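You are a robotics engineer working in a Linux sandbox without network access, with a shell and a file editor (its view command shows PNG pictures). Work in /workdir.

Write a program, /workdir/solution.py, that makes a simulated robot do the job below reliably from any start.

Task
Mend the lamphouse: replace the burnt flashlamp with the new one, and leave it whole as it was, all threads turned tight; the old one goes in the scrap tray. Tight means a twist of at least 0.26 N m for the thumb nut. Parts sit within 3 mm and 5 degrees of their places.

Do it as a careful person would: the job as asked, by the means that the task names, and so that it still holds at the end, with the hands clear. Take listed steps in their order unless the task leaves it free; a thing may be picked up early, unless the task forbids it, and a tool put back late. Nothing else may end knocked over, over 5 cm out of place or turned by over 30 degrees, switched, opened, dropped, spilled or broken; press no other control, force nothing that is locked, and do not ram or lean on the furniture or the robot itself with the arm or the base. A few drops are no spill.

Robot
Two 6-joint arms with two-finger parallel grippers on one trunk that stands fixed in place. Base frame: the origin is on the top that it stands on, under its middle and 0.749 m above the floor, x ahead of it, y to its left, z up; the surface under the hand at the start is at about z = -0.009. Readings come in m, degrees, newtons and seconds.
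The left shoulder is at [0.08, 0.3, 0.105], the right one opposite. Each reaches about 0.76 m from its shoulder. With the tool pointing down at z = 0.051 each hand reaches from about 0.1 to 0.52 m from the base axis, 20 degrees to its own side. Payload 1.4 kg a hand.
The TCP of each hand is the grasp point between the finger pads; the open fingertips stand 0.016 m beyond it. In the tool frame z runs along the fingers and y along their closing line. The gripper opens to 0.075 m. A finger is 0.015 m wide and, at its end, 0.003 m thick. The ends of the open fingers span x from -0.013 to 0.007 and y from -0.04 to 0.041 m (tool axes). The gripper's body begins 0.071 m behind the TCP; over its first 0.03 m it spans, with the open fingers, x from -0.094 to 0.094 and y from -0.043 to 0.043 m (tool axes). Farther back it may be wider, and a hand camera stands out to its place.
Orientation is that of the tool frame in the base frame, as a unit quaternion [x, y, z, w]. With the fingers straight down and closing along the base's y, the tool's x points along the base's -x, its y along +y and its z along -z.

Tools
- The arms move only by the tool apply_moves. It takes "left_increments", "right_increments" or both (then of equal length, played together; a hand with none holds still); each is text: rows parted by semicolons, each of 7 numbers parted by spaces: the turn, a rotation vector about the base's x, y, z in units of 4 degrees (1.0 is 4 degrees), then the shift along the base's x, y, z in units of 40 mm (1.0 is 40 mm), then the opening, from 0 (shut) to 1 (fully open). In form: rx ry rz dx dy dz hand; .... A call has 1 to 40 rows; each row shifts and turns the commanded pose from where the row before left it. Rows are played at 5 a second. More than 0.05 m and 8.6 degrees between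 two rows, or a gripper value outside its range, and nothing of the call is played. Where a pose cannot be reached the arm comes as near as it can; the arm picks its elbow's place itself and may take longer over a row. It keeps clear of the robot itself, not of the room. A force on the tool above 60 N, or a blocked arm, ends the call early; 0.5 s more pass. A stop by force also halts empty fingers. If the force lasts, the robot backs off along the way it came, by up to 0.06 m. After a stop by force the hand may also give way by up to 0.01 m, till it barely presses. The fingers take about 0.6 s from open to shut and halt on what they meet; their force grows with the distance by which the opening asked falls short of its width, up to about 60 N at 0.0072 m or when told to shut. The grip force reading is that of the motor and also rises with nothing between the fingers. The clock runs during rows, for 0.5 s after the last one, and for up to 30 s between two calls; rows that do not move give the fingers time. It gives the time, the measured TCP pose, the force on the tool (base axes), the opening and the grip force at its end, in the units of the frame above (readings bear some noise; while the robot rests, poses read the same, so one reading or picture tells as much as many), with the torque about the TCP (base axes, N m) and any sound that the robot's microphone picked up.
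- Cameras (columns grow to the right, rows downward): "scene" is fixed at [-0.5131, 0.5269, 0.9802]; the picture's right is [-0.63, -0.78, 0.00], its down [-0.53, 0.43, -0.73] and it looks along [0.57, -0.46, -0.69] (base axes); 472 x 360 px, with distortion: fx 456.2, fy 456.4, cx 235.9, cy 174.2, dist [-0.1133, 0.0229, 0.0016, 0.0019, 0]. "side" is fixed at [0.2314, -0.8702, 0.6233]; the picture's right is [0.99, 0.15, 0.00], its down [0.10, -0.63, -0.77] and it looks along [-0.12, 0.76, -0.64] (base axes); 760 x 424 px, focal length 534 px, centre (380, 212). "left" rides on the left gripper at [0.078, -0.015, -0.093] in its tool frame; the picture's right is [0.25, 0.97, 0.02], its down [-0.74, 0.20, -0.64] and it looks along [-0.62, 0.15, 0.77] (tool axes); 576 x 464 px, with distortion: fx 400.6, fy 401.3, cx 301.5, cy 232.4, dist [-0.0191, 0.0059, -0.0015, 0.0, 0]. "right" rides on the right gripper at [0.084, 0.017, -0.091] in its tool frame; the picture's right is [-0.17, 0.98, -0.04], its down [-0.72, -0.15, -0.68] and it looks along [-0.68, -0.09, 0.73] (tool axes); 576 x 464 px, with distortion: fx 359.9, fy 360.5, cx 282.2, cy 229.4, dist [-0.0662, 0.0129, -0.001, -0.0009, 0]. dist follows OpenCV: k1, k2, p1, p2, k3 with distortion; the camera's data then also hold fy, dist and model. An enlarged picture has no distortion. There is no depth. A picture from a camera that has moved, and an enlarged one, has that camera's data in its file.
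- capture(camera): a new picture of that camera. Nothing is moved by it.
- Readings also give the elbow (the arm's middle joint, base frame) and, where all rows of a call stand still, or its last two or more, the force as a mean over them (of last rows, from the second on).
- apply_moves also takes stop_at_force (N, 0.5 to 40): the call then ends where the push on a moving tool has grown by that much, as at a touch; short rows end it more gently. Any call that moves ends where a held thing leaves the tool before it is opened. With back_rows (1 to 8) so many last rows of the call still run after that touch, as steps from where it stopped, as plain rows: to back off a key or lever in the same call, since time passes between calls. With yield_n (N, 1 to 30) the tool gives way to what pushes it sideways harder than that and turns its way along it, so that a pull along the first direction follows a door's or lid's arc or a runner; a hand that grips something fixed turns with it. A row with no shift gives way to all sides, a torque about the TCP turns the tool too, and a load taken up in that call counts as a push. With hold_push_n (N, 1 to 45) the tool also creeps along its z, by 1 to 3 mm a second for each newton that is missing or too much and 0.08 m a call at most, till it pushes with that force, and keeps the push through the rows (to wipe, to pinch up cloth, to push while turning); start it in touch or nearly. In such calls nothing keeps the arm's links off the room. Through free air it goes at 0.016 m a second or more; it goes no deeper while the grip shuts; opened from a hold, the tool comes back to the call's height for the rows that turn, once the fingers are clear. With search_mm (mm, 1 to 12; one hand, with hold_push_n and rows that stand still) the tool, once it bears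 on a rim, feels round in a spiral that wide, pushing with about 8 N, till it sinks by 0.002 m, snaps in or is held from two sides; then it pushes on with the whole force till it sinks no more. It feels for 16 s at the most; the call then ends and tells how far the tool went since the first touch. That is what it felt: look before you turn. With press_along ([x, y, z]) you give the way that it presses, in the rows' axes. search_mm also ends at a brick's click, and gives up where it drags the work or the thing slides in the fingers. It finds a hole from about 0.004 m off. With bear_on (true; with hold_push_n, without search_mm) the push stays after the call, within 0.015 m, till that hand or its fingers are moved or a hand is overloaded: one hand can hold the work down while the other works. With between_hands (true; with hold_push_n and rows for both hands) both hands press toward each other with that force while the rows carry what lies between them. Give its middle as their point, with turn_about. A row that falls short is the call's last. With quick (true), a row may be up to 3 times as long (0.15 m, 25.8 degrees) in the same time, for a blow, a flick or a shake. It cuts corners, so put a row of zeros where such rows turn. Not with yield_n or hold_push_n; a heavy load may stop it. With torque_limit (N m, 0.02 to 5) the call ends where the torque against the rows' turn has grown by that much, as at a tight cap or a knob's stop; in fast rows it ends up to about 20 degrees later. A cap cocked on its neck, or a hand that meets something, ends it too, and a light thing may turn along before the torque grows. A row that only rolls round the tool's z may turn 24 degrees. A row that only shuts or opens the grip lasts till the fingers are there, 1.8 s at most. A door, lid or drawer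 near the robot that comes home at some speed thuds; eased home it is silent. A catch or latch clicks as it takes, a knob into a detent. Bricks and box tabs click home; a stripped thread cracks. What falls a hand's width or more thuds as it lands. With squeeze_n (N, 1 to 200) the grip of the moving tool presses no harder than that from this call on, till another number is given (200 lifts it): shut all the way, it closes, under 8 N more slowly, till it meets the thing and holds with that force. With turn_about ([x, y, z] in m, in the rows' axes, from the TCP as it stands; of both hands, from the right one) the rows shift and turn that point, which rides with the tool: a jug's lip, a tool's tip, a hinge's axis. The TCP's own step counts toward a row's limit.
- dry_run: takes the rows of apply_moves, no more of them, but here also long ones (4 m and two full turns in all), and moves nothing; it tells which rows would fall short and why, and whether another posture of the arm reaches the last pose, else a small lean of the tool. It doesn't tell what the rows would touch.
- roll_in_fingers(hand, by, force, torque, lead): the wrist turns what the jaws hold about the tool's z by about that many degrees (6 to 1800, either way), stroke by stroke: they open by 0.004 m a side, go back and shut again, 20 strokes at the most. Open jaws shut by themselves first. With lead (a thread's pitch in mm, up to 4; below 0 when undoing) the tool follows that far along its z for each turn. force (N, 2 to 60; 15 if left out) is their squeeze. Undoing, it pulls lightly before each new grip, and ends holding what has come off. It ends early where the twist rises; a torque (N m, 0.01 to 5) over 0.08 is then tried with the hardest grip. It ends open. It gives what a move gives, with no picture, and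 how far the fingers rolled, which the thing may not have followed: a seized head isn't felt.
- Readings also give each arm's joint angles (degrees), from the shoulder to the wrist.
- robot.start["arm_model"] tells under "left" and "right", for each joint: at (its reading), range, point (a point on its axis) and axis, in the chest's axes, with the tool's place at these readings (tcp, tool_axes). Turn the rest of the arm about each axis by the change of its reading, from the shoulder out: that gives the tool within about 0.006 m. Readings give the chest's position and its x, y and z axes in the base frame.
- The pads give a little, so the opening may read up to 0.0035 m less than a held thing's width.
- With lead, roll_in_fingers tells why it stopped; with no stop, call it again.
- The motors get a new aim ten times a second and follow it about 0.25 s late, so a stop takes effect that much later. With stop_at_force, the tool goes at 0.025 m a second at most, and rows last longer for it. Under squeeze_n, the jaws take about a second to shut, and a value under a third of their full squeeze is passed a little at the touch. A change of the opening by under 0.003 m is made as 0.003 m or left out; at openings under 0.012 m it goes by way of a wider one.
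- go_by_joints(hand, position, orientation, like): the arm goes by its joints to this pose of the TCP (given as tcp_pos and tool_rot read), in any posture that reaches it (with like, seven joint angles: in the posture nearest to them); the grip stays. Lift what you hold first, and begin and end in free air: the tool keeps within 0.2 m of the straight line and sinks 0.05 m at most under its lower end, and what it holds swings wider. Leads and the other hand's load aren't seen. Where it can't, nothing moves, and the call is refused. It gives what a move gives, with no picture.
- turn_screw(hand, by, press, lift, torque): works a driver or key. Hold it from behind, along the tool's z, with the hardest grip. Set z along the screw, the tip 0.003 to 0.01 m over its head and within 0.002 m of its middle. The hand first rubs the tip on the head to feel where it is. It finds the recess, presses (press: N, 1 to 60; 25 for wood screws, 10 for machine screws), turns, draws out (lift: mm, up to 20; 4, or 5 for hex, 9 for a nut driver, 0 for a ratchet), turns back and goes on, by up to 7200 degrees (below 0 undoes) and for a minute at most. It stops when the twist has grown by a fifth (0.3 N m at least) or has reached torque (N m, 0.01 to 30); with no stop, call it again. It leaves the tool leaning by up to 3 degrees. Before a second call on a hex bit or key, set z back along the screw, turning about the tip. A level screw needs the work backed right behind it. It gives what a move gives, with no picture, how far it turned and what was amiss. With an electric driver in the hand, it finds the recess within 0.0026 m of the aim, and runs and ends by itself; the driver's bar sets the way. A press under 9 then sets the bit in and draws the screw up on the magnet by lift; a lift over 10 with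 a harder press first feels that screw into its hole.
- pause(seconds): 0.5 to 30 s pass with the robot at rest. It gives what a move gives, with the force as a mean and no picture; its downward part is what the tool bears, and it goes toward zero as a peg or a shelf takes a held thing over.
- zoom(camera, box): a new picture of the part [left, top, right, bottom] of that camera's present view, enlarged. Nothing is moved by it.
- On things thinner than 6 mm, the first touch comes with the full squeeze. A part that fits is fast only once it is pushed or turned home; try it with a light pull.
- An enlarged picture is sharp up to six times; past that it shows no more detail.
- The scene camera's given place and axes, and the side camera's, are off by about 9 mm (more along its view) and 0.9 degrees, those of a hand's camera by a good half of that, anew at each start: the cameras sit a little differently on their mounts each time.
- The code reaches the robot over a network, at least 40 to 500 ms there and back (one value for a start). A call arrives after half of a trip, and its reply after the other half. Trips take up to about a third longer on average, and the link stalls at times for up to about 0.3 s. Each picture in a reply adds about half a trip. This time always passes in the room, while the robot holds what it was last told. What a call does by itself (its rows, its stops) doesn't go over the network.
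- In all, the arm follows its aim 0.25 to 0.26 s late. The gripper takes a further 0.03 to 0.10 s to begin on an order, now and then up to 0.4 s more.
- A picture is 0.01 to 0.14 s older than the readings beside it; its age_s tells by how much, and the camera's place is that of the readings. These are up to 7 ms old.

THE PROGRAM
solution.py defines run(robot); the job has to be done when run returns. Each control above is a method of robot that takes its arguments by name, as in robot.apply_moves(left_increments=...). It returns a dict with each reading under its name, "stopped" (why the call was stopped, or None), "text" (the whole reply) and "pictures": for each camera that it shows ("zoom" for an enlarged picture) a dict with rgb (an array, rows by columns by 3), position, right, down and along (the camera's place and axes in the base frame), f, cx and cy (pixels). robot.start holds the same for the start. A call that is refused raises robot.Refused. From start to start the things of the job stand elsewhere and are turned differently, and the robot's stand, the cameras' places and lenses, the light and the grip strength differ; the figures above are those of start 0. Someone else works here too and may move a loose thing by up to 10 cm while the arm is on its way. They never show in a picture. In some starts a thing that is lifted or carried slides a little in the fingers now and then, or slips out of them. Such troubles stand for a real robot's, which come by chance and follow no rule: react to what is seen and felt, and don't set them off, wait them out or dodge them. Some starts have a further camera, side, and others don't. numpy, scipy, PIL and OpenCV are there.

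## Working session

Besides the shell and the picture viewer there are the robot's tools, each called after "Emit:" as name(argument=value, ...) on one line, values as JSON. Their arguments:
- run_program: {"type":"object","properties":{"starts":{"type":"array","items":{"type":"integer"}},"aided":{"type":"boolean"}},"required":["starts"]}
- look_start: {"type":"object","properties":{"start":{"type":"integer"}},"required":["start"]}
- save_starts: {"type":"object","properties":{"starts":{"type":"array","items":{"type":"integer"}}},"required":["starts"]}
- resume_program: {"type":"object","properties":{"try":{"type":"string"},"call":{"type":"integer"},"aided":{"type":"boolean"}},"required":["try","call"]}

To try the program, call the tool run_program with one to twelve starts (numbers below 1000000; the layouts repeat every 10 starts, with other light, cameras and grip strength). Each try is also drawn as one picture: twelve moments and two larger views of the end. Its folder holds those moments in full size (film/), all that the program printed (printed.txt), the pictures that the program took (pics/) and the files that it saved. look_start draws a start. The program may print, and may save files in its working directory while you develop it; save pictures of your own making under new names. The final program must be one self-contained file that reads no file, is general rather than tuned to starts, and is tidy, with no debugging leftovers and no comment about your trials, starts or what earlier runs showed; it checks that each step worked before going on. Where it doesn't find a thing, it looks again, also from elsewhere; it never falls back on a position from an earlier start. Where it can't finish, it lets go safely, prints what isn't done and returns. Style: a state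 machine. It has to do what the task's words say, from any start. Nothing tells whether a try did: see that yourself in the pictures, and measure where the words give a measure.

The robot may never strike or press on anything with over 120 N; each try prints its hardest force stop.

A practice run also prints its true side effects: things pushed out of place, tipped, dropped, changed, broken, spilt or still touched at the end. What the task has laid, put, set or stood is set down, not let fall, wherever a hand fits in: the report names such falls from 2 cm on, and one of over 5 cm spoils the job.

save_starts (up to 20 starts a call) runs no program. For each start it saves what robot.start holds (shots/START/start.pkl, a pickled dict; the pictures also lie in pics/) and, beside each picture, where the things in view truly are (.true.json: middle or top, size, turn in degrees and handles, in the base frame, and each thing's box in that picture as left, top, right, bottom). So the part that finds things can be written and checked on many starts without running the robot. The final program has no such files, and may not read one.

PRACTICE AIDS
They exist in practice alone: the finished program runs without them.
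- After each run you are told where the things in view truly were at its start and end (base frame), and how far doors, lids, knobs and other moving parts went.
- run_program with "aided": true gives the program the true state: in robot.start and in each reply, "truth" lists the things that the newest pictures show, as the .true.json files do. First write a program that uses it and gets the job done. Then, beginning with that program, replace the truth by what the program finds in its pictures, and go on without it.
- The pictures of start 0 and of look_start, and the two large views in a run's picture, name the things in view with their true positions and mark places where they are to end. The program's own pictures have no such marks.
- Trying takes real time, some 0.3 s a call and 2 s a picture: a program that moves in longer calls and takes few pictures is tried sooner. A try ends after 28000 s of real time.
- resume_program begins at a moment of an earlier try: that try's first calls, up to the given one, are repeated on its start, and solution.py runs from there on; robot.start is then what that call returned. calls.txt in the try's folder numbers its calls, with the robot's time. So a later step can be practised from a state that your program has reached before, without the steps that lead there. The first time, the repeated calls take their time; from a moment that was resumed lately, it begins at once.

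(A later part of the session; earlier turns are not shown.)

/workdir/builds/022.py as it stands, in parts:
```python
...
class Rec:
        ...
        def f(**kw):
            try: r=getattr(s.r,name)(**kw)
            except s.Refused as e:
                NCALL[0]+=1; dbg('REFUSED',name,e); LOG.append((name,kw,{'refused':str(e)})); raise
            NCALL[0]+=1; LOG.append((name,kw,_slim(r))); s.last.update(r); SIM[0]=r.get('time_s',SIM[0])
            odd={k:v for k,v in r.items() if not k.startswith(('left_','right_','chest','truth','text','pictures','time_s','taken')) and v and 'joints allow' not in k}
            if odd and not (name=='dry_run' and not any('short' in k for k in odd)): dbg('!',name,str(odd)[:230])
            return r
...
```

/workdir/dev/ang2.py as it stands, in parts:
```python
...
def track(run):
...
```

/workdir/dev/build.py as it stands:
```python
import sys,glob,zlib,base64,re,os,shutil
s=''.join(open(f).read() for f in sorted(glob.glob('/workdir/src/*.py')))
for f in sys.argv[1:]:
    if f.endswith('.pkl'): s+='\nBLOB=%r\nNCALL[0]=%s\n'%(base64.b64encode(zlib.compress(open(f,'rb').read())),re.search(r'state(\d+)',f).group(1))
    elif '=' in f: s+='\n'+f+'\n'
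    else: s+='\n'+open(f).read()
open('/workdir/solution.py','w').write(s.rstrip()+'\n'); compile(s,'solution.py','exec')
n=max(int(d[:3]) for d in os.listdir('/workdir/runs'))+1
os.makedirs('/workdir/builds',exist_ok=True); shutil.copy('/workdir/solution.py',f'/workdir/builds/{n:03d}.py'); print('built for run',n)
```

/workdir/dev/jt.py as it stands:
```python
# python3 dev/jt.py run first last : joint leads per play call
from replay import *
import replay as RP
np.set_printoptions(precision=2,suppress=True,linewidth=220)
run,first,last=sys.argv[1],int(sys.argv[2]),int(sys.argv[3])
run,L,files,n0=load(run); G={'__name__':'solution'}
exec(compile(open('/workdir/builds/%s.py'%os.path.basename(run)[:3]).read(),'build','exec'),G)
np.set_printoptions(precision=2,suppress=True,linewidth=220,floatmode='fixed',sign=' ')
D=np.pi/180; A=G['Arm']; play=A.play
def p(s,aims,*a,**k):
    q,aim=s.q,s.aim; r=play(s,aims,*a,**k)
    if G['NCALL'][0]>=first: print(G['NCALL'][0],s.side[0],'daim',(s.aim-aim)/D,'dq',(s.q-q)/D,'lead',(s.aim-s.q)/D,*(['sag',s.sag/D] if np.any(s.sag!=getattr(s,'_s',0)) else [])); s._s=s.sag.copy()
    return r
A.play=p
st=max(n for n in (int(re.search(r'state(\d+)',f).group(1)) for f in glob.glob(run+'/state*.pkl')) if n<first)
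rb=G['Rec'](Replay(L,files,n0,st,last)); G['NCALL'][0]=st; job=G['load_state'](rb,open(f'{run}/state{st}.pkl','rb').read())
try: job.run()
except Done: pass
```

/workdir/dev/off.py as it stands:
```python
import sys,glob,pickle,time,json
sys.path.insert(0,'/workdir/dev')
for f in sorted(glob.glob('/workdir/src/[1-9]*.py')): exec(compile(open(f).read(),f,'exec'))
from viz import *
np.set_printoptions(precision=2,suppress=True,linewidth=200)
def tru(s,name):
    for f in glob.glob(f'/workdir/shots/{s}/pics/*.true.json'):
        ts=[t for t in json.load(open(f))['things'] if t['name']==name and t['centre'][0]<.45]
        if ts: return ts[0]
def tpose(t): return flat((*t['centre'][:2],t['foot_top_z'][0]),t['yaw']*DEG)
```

```bash
cd /workdir; cat dev/tw.py; python3 dev/tw.py '020*' | cut -c1-250
```

```text
# python3 dev/tw.py run... : twist profiles of draw_to and break-loose
import sys,glob,re
for run in [r for a in sys.argv[1:] for r in sorted(glob.glob('/workdir/runs/'+a))]:
    print('##',run.split('/')[-1]); cur=None; out=[]
    for l in open(run+'/dbg.txt'):
        m=re.match(r'\[(\d+) \d+s\] *(\S+)(.*)',l)
        if not m: continue
        n,k,rest=m.groups()
        if k in('draw_to','loosen'): cur=[k+rest+'@'+n,[],None,None]; out.append(cur)
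        elif k=='slacken' and cur and cur[0][0]=='d' or k in('release','=====','run_down'): cur=None
        elif k=='let_go' and out: out[-1].append('end h%.2f'%(float(rest.split()[1])*1000))
        elif cur and k=='turn':
            g=re.search(r'h (\S+) tw (\S+) (\(.*?\)) gap \S+ off (\[.*?\]) F (.*)',rest); cur[1].append('%d'%round(float(g.group(2))*100)); cur[2]=cur[2] or g.group(1); cur[3]=re.sub(' +',' ',' '.join(g.groups()[2:]))
        elif cur and k=='regrip': cur[1].append('|')
        elif cur and k=='TROUBLE': cur[1].append('SPUN')
    print('  undo',*[' '.join(c[1][:3])+';' for c in out if c[0].startswith('loosen')])
    for c in out:
        if not c[0].startswith('loosen'): print(' ',c[0][8:],'h0',c[2],'n',len(c[1]),'max0',max([int(x) for x in c[1][:-12] if x[-1].isdigit()],default=''),':',' '.join(c[1][-12:]),*c[3:5])
## 020_start50
  undo -20 -19 -22; -17 -17 -18;
  0.18@666 h0 1.17 n 41 max0 6 : 3 0 1 -3 -4 -2 -1 0 0 3 15 22 (0.20 0.40) [ 0.8 0.6 -0.7 0.3 -0.1] [-1 -2 0] end h-0.03
  0.42@729 h0 1.08 n 39 max0 9 : -4 -6 -2 -1 -3 2 -3 7 23 29 38 46 (0.50 0.58) [ 0.4 0.3 -0.4 -0. -0.4] [0 1 1] end h0.48
  0.42@789 h0 0.03 n 5 max0  : 16 35 36 42 50 (0.46 0.69) [ 1.5 0.8 -0.8 -0.2 0.5] [1 0 0] end h0.03
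  0.42@812 h0 0.25 n 2 max0  : 33 51 (0.46 0.71) [ 1.7 -0.3 0.8 0. -0.1] [-1 1 0] end h0.24
  0.42@835 h0 0.08 n 2 max0  : 41 56 (0.54 0.73) [ 0.8 1.1 0.7 -0.1 -0. ] [-1 0 -2] end h0.02
## 020_start51
  undo -15 -13 -12; -17 -11 -12;
  0.18@766 h0 1.11 n 42 max0 6 : 1 -1 0 0 2 3 4 9 14 15 18 29 (0.24 0.46) [-0.6 -0.2 0.8 0.3 -0. ] [ 0 0 -3] end h-0.18
  0.42@831 h0 0.65 n 43 max0 6 : | 8 8 10 10 19 29 27 28 41 38 45 (0.48 0.61) [-2.1 0.3 1. -0.2 -0.4] [1 1 1] end h-0.03
  0.42@909 h0 0.06 n 4 max0  : 8 1 56 67 (0.66 0.83) [-2.1 -0.2 1.5 -0.3 -0.4] [-1 1 2] end h0.18
  0.42@930 h0 0.03 n 2 max0  : 40 49 (0.53 0.59) [ 0.3 -0. 0.7 -0.6 0.5] [0 0 3] end h0.07
  0.42@949 h0 0.18 n 6 max0  : 21 22 14 13 42 67 (0.67 0.82) [-2. 0. 0.9 -0.4 -0.3] [-1 -1 3] end h0.20
  0.42@973 h0 -0.00 n 2 max0  : 45 56 (0.53 0.74) [ 0.1 -0.2 0.9 -0.3 0.3] [1 0 3] end h0.05
## 020_start52
  undo -17 -13 -15; -14 -17 -17;
  0.18@708 h0 1.39 n 52 max0 6 : 2 -1 2 2 | -2 2 -3 1 8 22 20 (0.16 0.43) [ 0.2 0.4 2.2 -0.3 0.3] [ 1 -1 -1] end h-0.14
  0.42@788 h0 1.00 n 43 max0 5 : -2 -3 -2 -2 0 6 6 16 19 26 35 45 (0.47 0.57) [ 1.3 -0.1 0.2 0.5 0.2] [-1 -2 2] end h-0.12
  0.42@857 h0 0.00 n 3 max0  : 31 36 48 (0.46 0.65) [ 0.3 0.3 -0. -0.5 -0.1] [ 0 -1 0] end h-0.18
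  0.42@879 h0 0.01 n 25 max0 23 : 33 28 34 36 39 38 25 12 -14 20 42 50 (0.52 0.64) [-2.2 0.4 0.9 0.2 -0.2] [ 0 -2 -1] end h-0.00
  0.42@936 h0 0.00 n 16 max0 10 : 5 9 8 14 18 21 24 28 29 36 35 46 (0.57 0.78) [ 1.9 -0.6 -0. -0.2 0.5] [0 0 0] end h0.26
  0.42@976 h0 0.00 n 4 max0  : -4 -8 43 51 (0.54 0.63) [-2.9 0. 1.6 -0.4 0.6] [0 1 1] end h-0.15
## 020_start53
  undo -17 -15 -12; -20 -14 -15;
  0.18@866 h0 1.16 n 48 max0 4 : 0 0 9 12 8 12 14 16 | 8 13 23 (0.19 0.40) [-1. 0.6 0.5 0.2 -0.6] [0 0 1] end h-0.36
  0.42@941 h0 0.71 n 37 max0 9 : -1 -4 0 1 3 6 13 18 9 17 47 88 (0.97 1.05) [-2.7 -0.2 1. -0.4 -0.5] [0 1 1] end h-0.31
  0.42@1005 h0 0.00 n 4 max0  : -1 22 57 76 (0.72 0.95) [-3.1 0.3 2.1 -0.4 0.2] [0 0 0] end h-0.04
  0.42@1029 h0 0.18 n 6 max0  : 35 21 9 17 49 83 (0.85 0.95) [-3.2 0. 0.1 -0.6 -0.4] [-2 0 3] end h0.16
  0.42@1054 h0 -0.00 n 5 max0  : 14 6 29 63 78 (0.81 0.89) [-3.3 0.7 2.1 -0.5 -0.7] [ 1 -3 -1] end h-0.20
## 020_start54
  undo -22 -16 -15; -15 -17 -14;
  0.18@677 h0 1.12 n 32 max0 9 : 6 -3 | 2 -3 9 9 7 13 13 13 20 (0.20 0.49) [-1. 0.6 0.2 -0.2 -0.4] [-2 -1 0] end h-0.05
  0.42@732 h0 0.50 n 40 max0 13 : 11 12 12 14 15 21 25 30 32 39 40 47 (0.48 0.71) [ 0.7 -0.2 -0.2 0.4 0.1] [2 0 0] end h-0.01
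  0.42@798 h0 0.21 n 2 max0  : 53 55 (0.50 0.74) [-0.4 -0.1 0.4 -0.1 0.1] [-1 -1 -1] end h0.30
  0.42@819 h0 0.03 n 2 max0  : 42 56 (0.48 0.79) [0.2 0. 0.2 0. 0.1] [ 1 -2 0] end h0.09
  0.42@839 h0 0.30 n 2 max0  : 53 58 (0.55 0.75) [ 0.3 -0.3 -0.5 -0.3 0.4] [-2 -2 0] end h0.31
## 020_start55
  undo -12 -17 -14; -15 -14 -15;
  0.18@702 h0 1.19 n 41 max0 5 : -1 1 2 -2 1 4 5 | 9 7 12 27 (0.27 0.45) [-2.2 -0.4 0.9 0.3 -0. ] [0 0 0] end h0.82
  0.42@770 h0 1.02 n 38 max0 6 : 0 4 2 3 7 15 22 28 33 37 42 48 (0.48 0.65) [ 1. -0.2 0.5 0. 0. ] [-1 0 0] end h0.37
  0.42@836 h0 0.00 n 4 max0  : 27 33 37 42 (0.42 0.57) [ 0.2 -0.4 0.7 0.2 0.3] [-1 0 -1] end h0.29
  0.42@858 h0 -0.00 n 2 max0  : 36 52 (0.52 0.68) [-0.2 -1. 1.5 -0.2 0.1] [-1 -1 2] end h-0.17
  0.42@878 h0 0.02 n 4 max0  : -2 8 51 60 (0.56 0.79) [-1.9 -0.4 1.1 -0.3 0.1] [-1 -1 0] end h0.55
## 020_start56
  undo -18 -14 -17; -15 -14 -16;
  0.18@661 h0 1.09 n 40 max0 6 : 3 2 4 1 0 8 7 7 11 13 18 25 (0.24 0.46) [ 0.7 -0.8 0.5 0.3 -0.1] [-2 0 0] end h-0.26
  0.42@721 h0 0.65 n 56 max0 22 : 10 | 26 24 35 34 20 14 -11 10 38 49 (0.51 0.64) [-4. -0.2 -0.3 0.5 0.2] [ 1 -1 0] end h-0.03
  0.42@810 h0 0.00 n 2 max0  : 60 72 (0.79 0.79) [ 0.3 -0.5 -0. 0. 0.6] [-2 0 0] end h0.02
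  0.42@831 h0 0.00 n 2 max0  : 39 46 (0.52 0.54) [-1. -0.4 1.7 -0.3 0.6] [ 1 -1 0] end h0.04
  0.42@851 h0 0.05 n 2 max0  : 56 63 (0.61 0.80) [-0.5 -0.5 0.1 0.1 0.4] [ 0 -1 0] end h-0.01
## 020_start57
  undo -18 -14 -15; -16 -15 -12;
  0.18@695 h0 1.03 n 33 max0 3 : 0 1 0 -3 0 1 -1 2 1 0 11 23 (0.21 0.46) [ 0.2 -1.3 0.8 0.2 -0.1] [ 0 0 -1] end h-0.23
  0.42@746 h0 1.02 n 42 max0 9 : 5 0 4 1 -1 2 9 15 24 38 23 SPUN (0.28 0.44) [-2.2 0.7 -0. -0.3 -0.7] [-1 0 0]
  0.42@823 h0 0.02 n 2 max0  : 47 53 (0.53 0.68) [-0.5 -0.7 -0.2 -0.1 0.3] [1 0 3] end h-0.69
  0.42@849 h0 -0.00 n 2 max0  : 51 71 (0.61 0.97) [ 0.2 -0.6 1.8 -0. -0.2] [ 0 -1 15] end h-0.33
  0.42@882 h0 0.00 n 2 max0  : 52 58 (0.58 0.74) [-0.2 -0.2 0.3 -0.1 0. ] [0 0 2] end h-0.34
  0.42@905 h0 0.00 n 2 max0  : 58 75 (0.69 0.97) [ 0.6 -0.6 1.6 0.1 0. ] [ 0 0 15] end h-0.23
## 020_start58
  undo -16 -16 -13; -18 -14 -14;
  0.18@716 h0 1.21 n 64 max0 5 : 2 -4 7 8 14 12 13 13 14 16 16 18 (0.16 0.39) [-1.1 -0.1 0.8 0.5 -0.4] [-1 0 2] end h0.19
  0.42@807 h0 0.64 n 44 max0 5 : 1 2 4 8 22 23 19 10 -3 11 23 SPUN (0.23 0.44) [-0.6 2.1 0.1 -0.2 -0.2] [0 0 0]
  0.42@899 h0 0.00 n 3 max0  : 32 39 43 (0.44 0.58) [0.2 0. 1.6 0.2 0.4] [-1 0 0] end h-1.53
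  0.42@940 h0 1.40 n 17 max0 23 : 37 | 33 41 34 22 9 0 15 | 38 52 (0.56 0.62) [-1.8 -0.3 1.2 -0.3 -0.6] [ 1 -2 1] end h-1.38
  0.42@1017 h0 0.00 n 4 max0  : -9 19 44 50 (0.49 0.65) [-1.5 0.1 0.2 0.3 -0.4] [0 1 3] end h-0.91
  0.42@1064 h0 0.35 n 3 max0  : 30 45 51 (0.51 0.66) [-3.4 -1.2 0. -0.1 -0.6] [-1 0 0] end h-1.24
## 020_start59
  undo -17 -13 -13; -12 -13 -11;
  0.18@619 h0 1.11 n 32 max0 6 : -1 -1 | 0 0 1 1 2 1 0 14 22 (0.22 0.40) [-1.8 -0.3 0.7 0. -0.7] [-2 -2 0] end h-0.57
  0.42@672 h0 1.04 n 39 max0 7 : 0 -1 0 0 -2 0 3 18 21 31 38 47 (0.48 0.61) [ 0.6 -0.7 -1.1 0.1 0.1] [0 0 1] end h0.13
  0.42@736 h0 0.11 n 16 max0 10 : 6 13 15 16 15 15 19 20 29 33 37 43 (0.53 0.68) [ 0.6 -0.5 0.4 0.3 0.6] [0 0 0] end h-0.15
  0.42@777 h0 0.38 n 2 max0  : 46 45 (0.44 0.60) [-0.6 -0.1 0.7 -0.2 0.2] [ 0 -1 0] end h0.46
  0.42@796 h0 0.00 n 2 max0  : 47 50 (0.46 0.68) [ 0. -0.1 1.1 -0.2 -0.1] [-1 0 -1] end h-0.02
## 020_start60
  undo -14 -12 -14; -14 -19 -15;
## 020_start62
  undo -20 -18 -16; -21 -24 -22;
  0.18@693 h0 1.20 n 53 max0 7 : -6 -1 -4 | 11 6 4 2 1 7 19 28 (0.24 0.48) [0.4 0.2 0.1 0. 0. ] [1 2 5] end h-0.88
  0.42@769 h0 1.12 n 63 max0 18 : 20 26 25 28 27 25 31 40 39 19 40 46 (0.50 0.70) [ 1. -0.4 0.2 -0.3 1. ] [2 0 1] end h0.31
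  0.42@873 h0 0.00 n 7 max0  : 22 25 44 41 26 45 62 (0.63 0.77) [ 1.3 0.4 1.1 -0.3 0.8] [ 1 -3 3] end h-0.27
  0.42@902 h0 0.00 n 2 max0  : 36 49 (0.49 0.64) [ 0.1 -0.7 1.1 -0.3 -0.4] [-2 1 0] end h-0.07
  0.42@926 h0 0.00 n 2 max0  : 45 53 (0.60 0.62) [-1.3 0.7 1. -0.1 0.4] [2 0 1] end h-0.42
```

```bash
cd /workdir; cat dev/ang2.py; python3 dev/ang2.py '020*' 2>&1 | cut -c1-220 | head -60
```

```text
# python3 dev/ang2.py 'glob' [from] : true cumulative angle of re-fitted nuts, Mz, plate foot/top; from log.pkl only
import sys,glob,pickle,re,numpy as np
w=lambda a:(a+180)%360-180
def track(run):
    L=pickle.load(open(run+'/log.pkl','rb')); body=plate=None; last={}; cum={}; out=[]; off=False
    for n,(nm,kw,r) in enumerate(L):
        T=r.get('truth',[]); body=next((t for t in T if t['name']=='lamphouse body'),body); plate=next((t for t in T if t['name']=='clamp plate'),plate)
        if not body or not plate: continue
        if plate['centre'][2]<body['centre'][2]: off=True; last={}; cum={}; continue
        ex=np.array([np.cos(np.radians(body['yaw'])),np.sin(np.radians(body['yaw']))])
        for t in T:
            if t['name']=='thumb nut' and off:
                d=np.subtract(t['centre'],body['centre'])[:2]; s=int(d@ex>0)
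                if abs(abs(d@ex)-.085*body['size'][0]/.23)<.005 and abs(ex[0]*d[1]-ex[1]*d[0])<.005:
                    y=t['yaw']-body['yaw']; g=0; mz=0
                    for k in ('left','right'):
                        if k+'_increments' in kw and k+'_tcp_pos' in r and np.linalg.norm(np.subtract(r[k+'_tcp_pos'],t['centre']))<.04:
                            R=np.array([x.split() for x in kw[k+'_increments'].split(';')],float)
                            if R[:,6].max()==0: g=R[:,2].sum()*4; mz=r[k+'_ft_torque'][2]
                    cum[s]=cum.get(s,0)+(w(y-last[s]-g)+g if s in last else 0); last[s]=y
                    if abs(g)>.5: out.append((n,s,-cum[s],mz,plate['tilt'],round(1000*(plate['foot_top_z'][1]-plate['foot_top_z'][0])),t['tilt']))
    return out
if __name__=='__main__':
  for run in sorted(glob.glob('/workdir/runs/'+sys.argv[1])):
    o=[x for x in track(run) if x[2]>float(sys.argv[2])]; print('##',run[14:]); prev=None; la=-1e9
    for x in o:
        key=(x[1],)+x[4:]
        if key!=prev: print(f' [{x[0]} nut{x[1]} tilt{x[4]} H{x[5]}]',end='')
        if key!=prev or (x[3]>.17 and abs(x[2]-la)>2) or abs(x[2]-la)>50: print(f' {x[2]:.0f}:{100*x[3]:.0f}',end=''); la=x[2]
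        prev=key
    print()
Traceback (most recent call last):
  File "/workdir/dev/ang2.py", line 25, in <module>
    o=[x for x in track(run) if x[2]>float(sys.argv[2])]; print('##',run[14:]); prev=None; la=-1e9
                                           ~~~~~~~~^^^
IndexError: list index out of range
```

```bash
cd /workdir; cat > dev/ang3.py <<'E'
# final true angle past the layout's baseline, per nut, and the true advance in each visit
from ang2 import *
B=[2053,2118,2286,2465,1942,2027,2017,2145,2459,1900]
for run in sorted(glob.glob('/workdir/runs/'+sys.argv[1])):
    o=track(run); b=B[int(run.split('start')[1])%10]; v=[]
    for x in o:
        if v and v[-1][0]==x[1]: v[-1]=(x[1],x[2]-b,max(v[-1][2],x[3]))
        else: v.append((x[1],x[2]-b,x[3]))
    print(run[14:],*['n%d:%+.0f(%.2f)'%x for x in v])
E
cd dev; python3 ang3.py '020*'
```

```text
020_start50 n0:-401(0.07) n1:+16(0.20) n0:+13(0.50) n1:+31(0.46) n0:+20(0.46) n1:+37(0.54)
020_start51 n0:-348(0.06) n1:+48(0.24) n0:+36(0.51) n1:+56(0.66) n0:+41(0.53) n1:+58(0.67) n0:+46(0.53)
020_start52 n0:-449(0.07) n1:-8(0.23) n0:+7(0.47) n1:+3(0.46) n0:+127(0.52) n1:+110(0.57) n0:+134(0.54)
020_start53 n0:-358(0.05) n1:+29(0.19) n0:-3(0.97) n1:+32(0.72) n0:-3(0.85) n1:+36(0.81)
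020_start54 n0:-322(0.06) n1:+38(0.20) n0:+37(0.48) n1:+44(0.53) n0:+45(0.48) n1:+50(0.55)
020_start55 n0:-379(0.08) n1:-9(0.27) n0:+6(0.48) n1:+9(0.42) n0:+12(0.52) n1:+19(0.56)
020_start56 n0:-462(0.08) n1:+44(0.24) n0:+22(0.51) n1:+45(0.79) n0:+28(0.52) n1:+47(0.61)
020_start57 n0:-427(0.06) n1:+41(0.21) n0:-10(0.53) n1:+43(0.61) n0:-10(0.58) n1:+44(0.69)
020_start58 n0:-398(0.07) n1:+134(0.16) n0:+17(0.44) n1:+150(0.56) n0:+22(0.49) n1:+155(0.51)
020_start59 n0:-405(0.06) n1:+36(0.22) n0:-1(0.48) n1:+118(0.53) n0:+1(0.44) n1:+124(0.46)
020_start60 n0:-394(0.05) n1:-2053(0.02)
020_start62 n0:-472(0.06) n1:-11(0.24) n0:+115(0.50) n1:+11(0.63) n0:+122(0.49) n1:+16(0.60)
```

```bash
cd /workdir
cd dev; HOOKS=1 python3 fake.py - 1; cd ..; python3 dev/build.py dev/hooks.py
```

```text
1 None 1 ok sim 800s cpu 19s clear 10 rows 865 strokeL255 strokeL260 plate:L0 hood:L8 hlamp:L0 hlamp:L0 hood:L8 plate:L0 nut:L0 nut:L0
built for run 22
```

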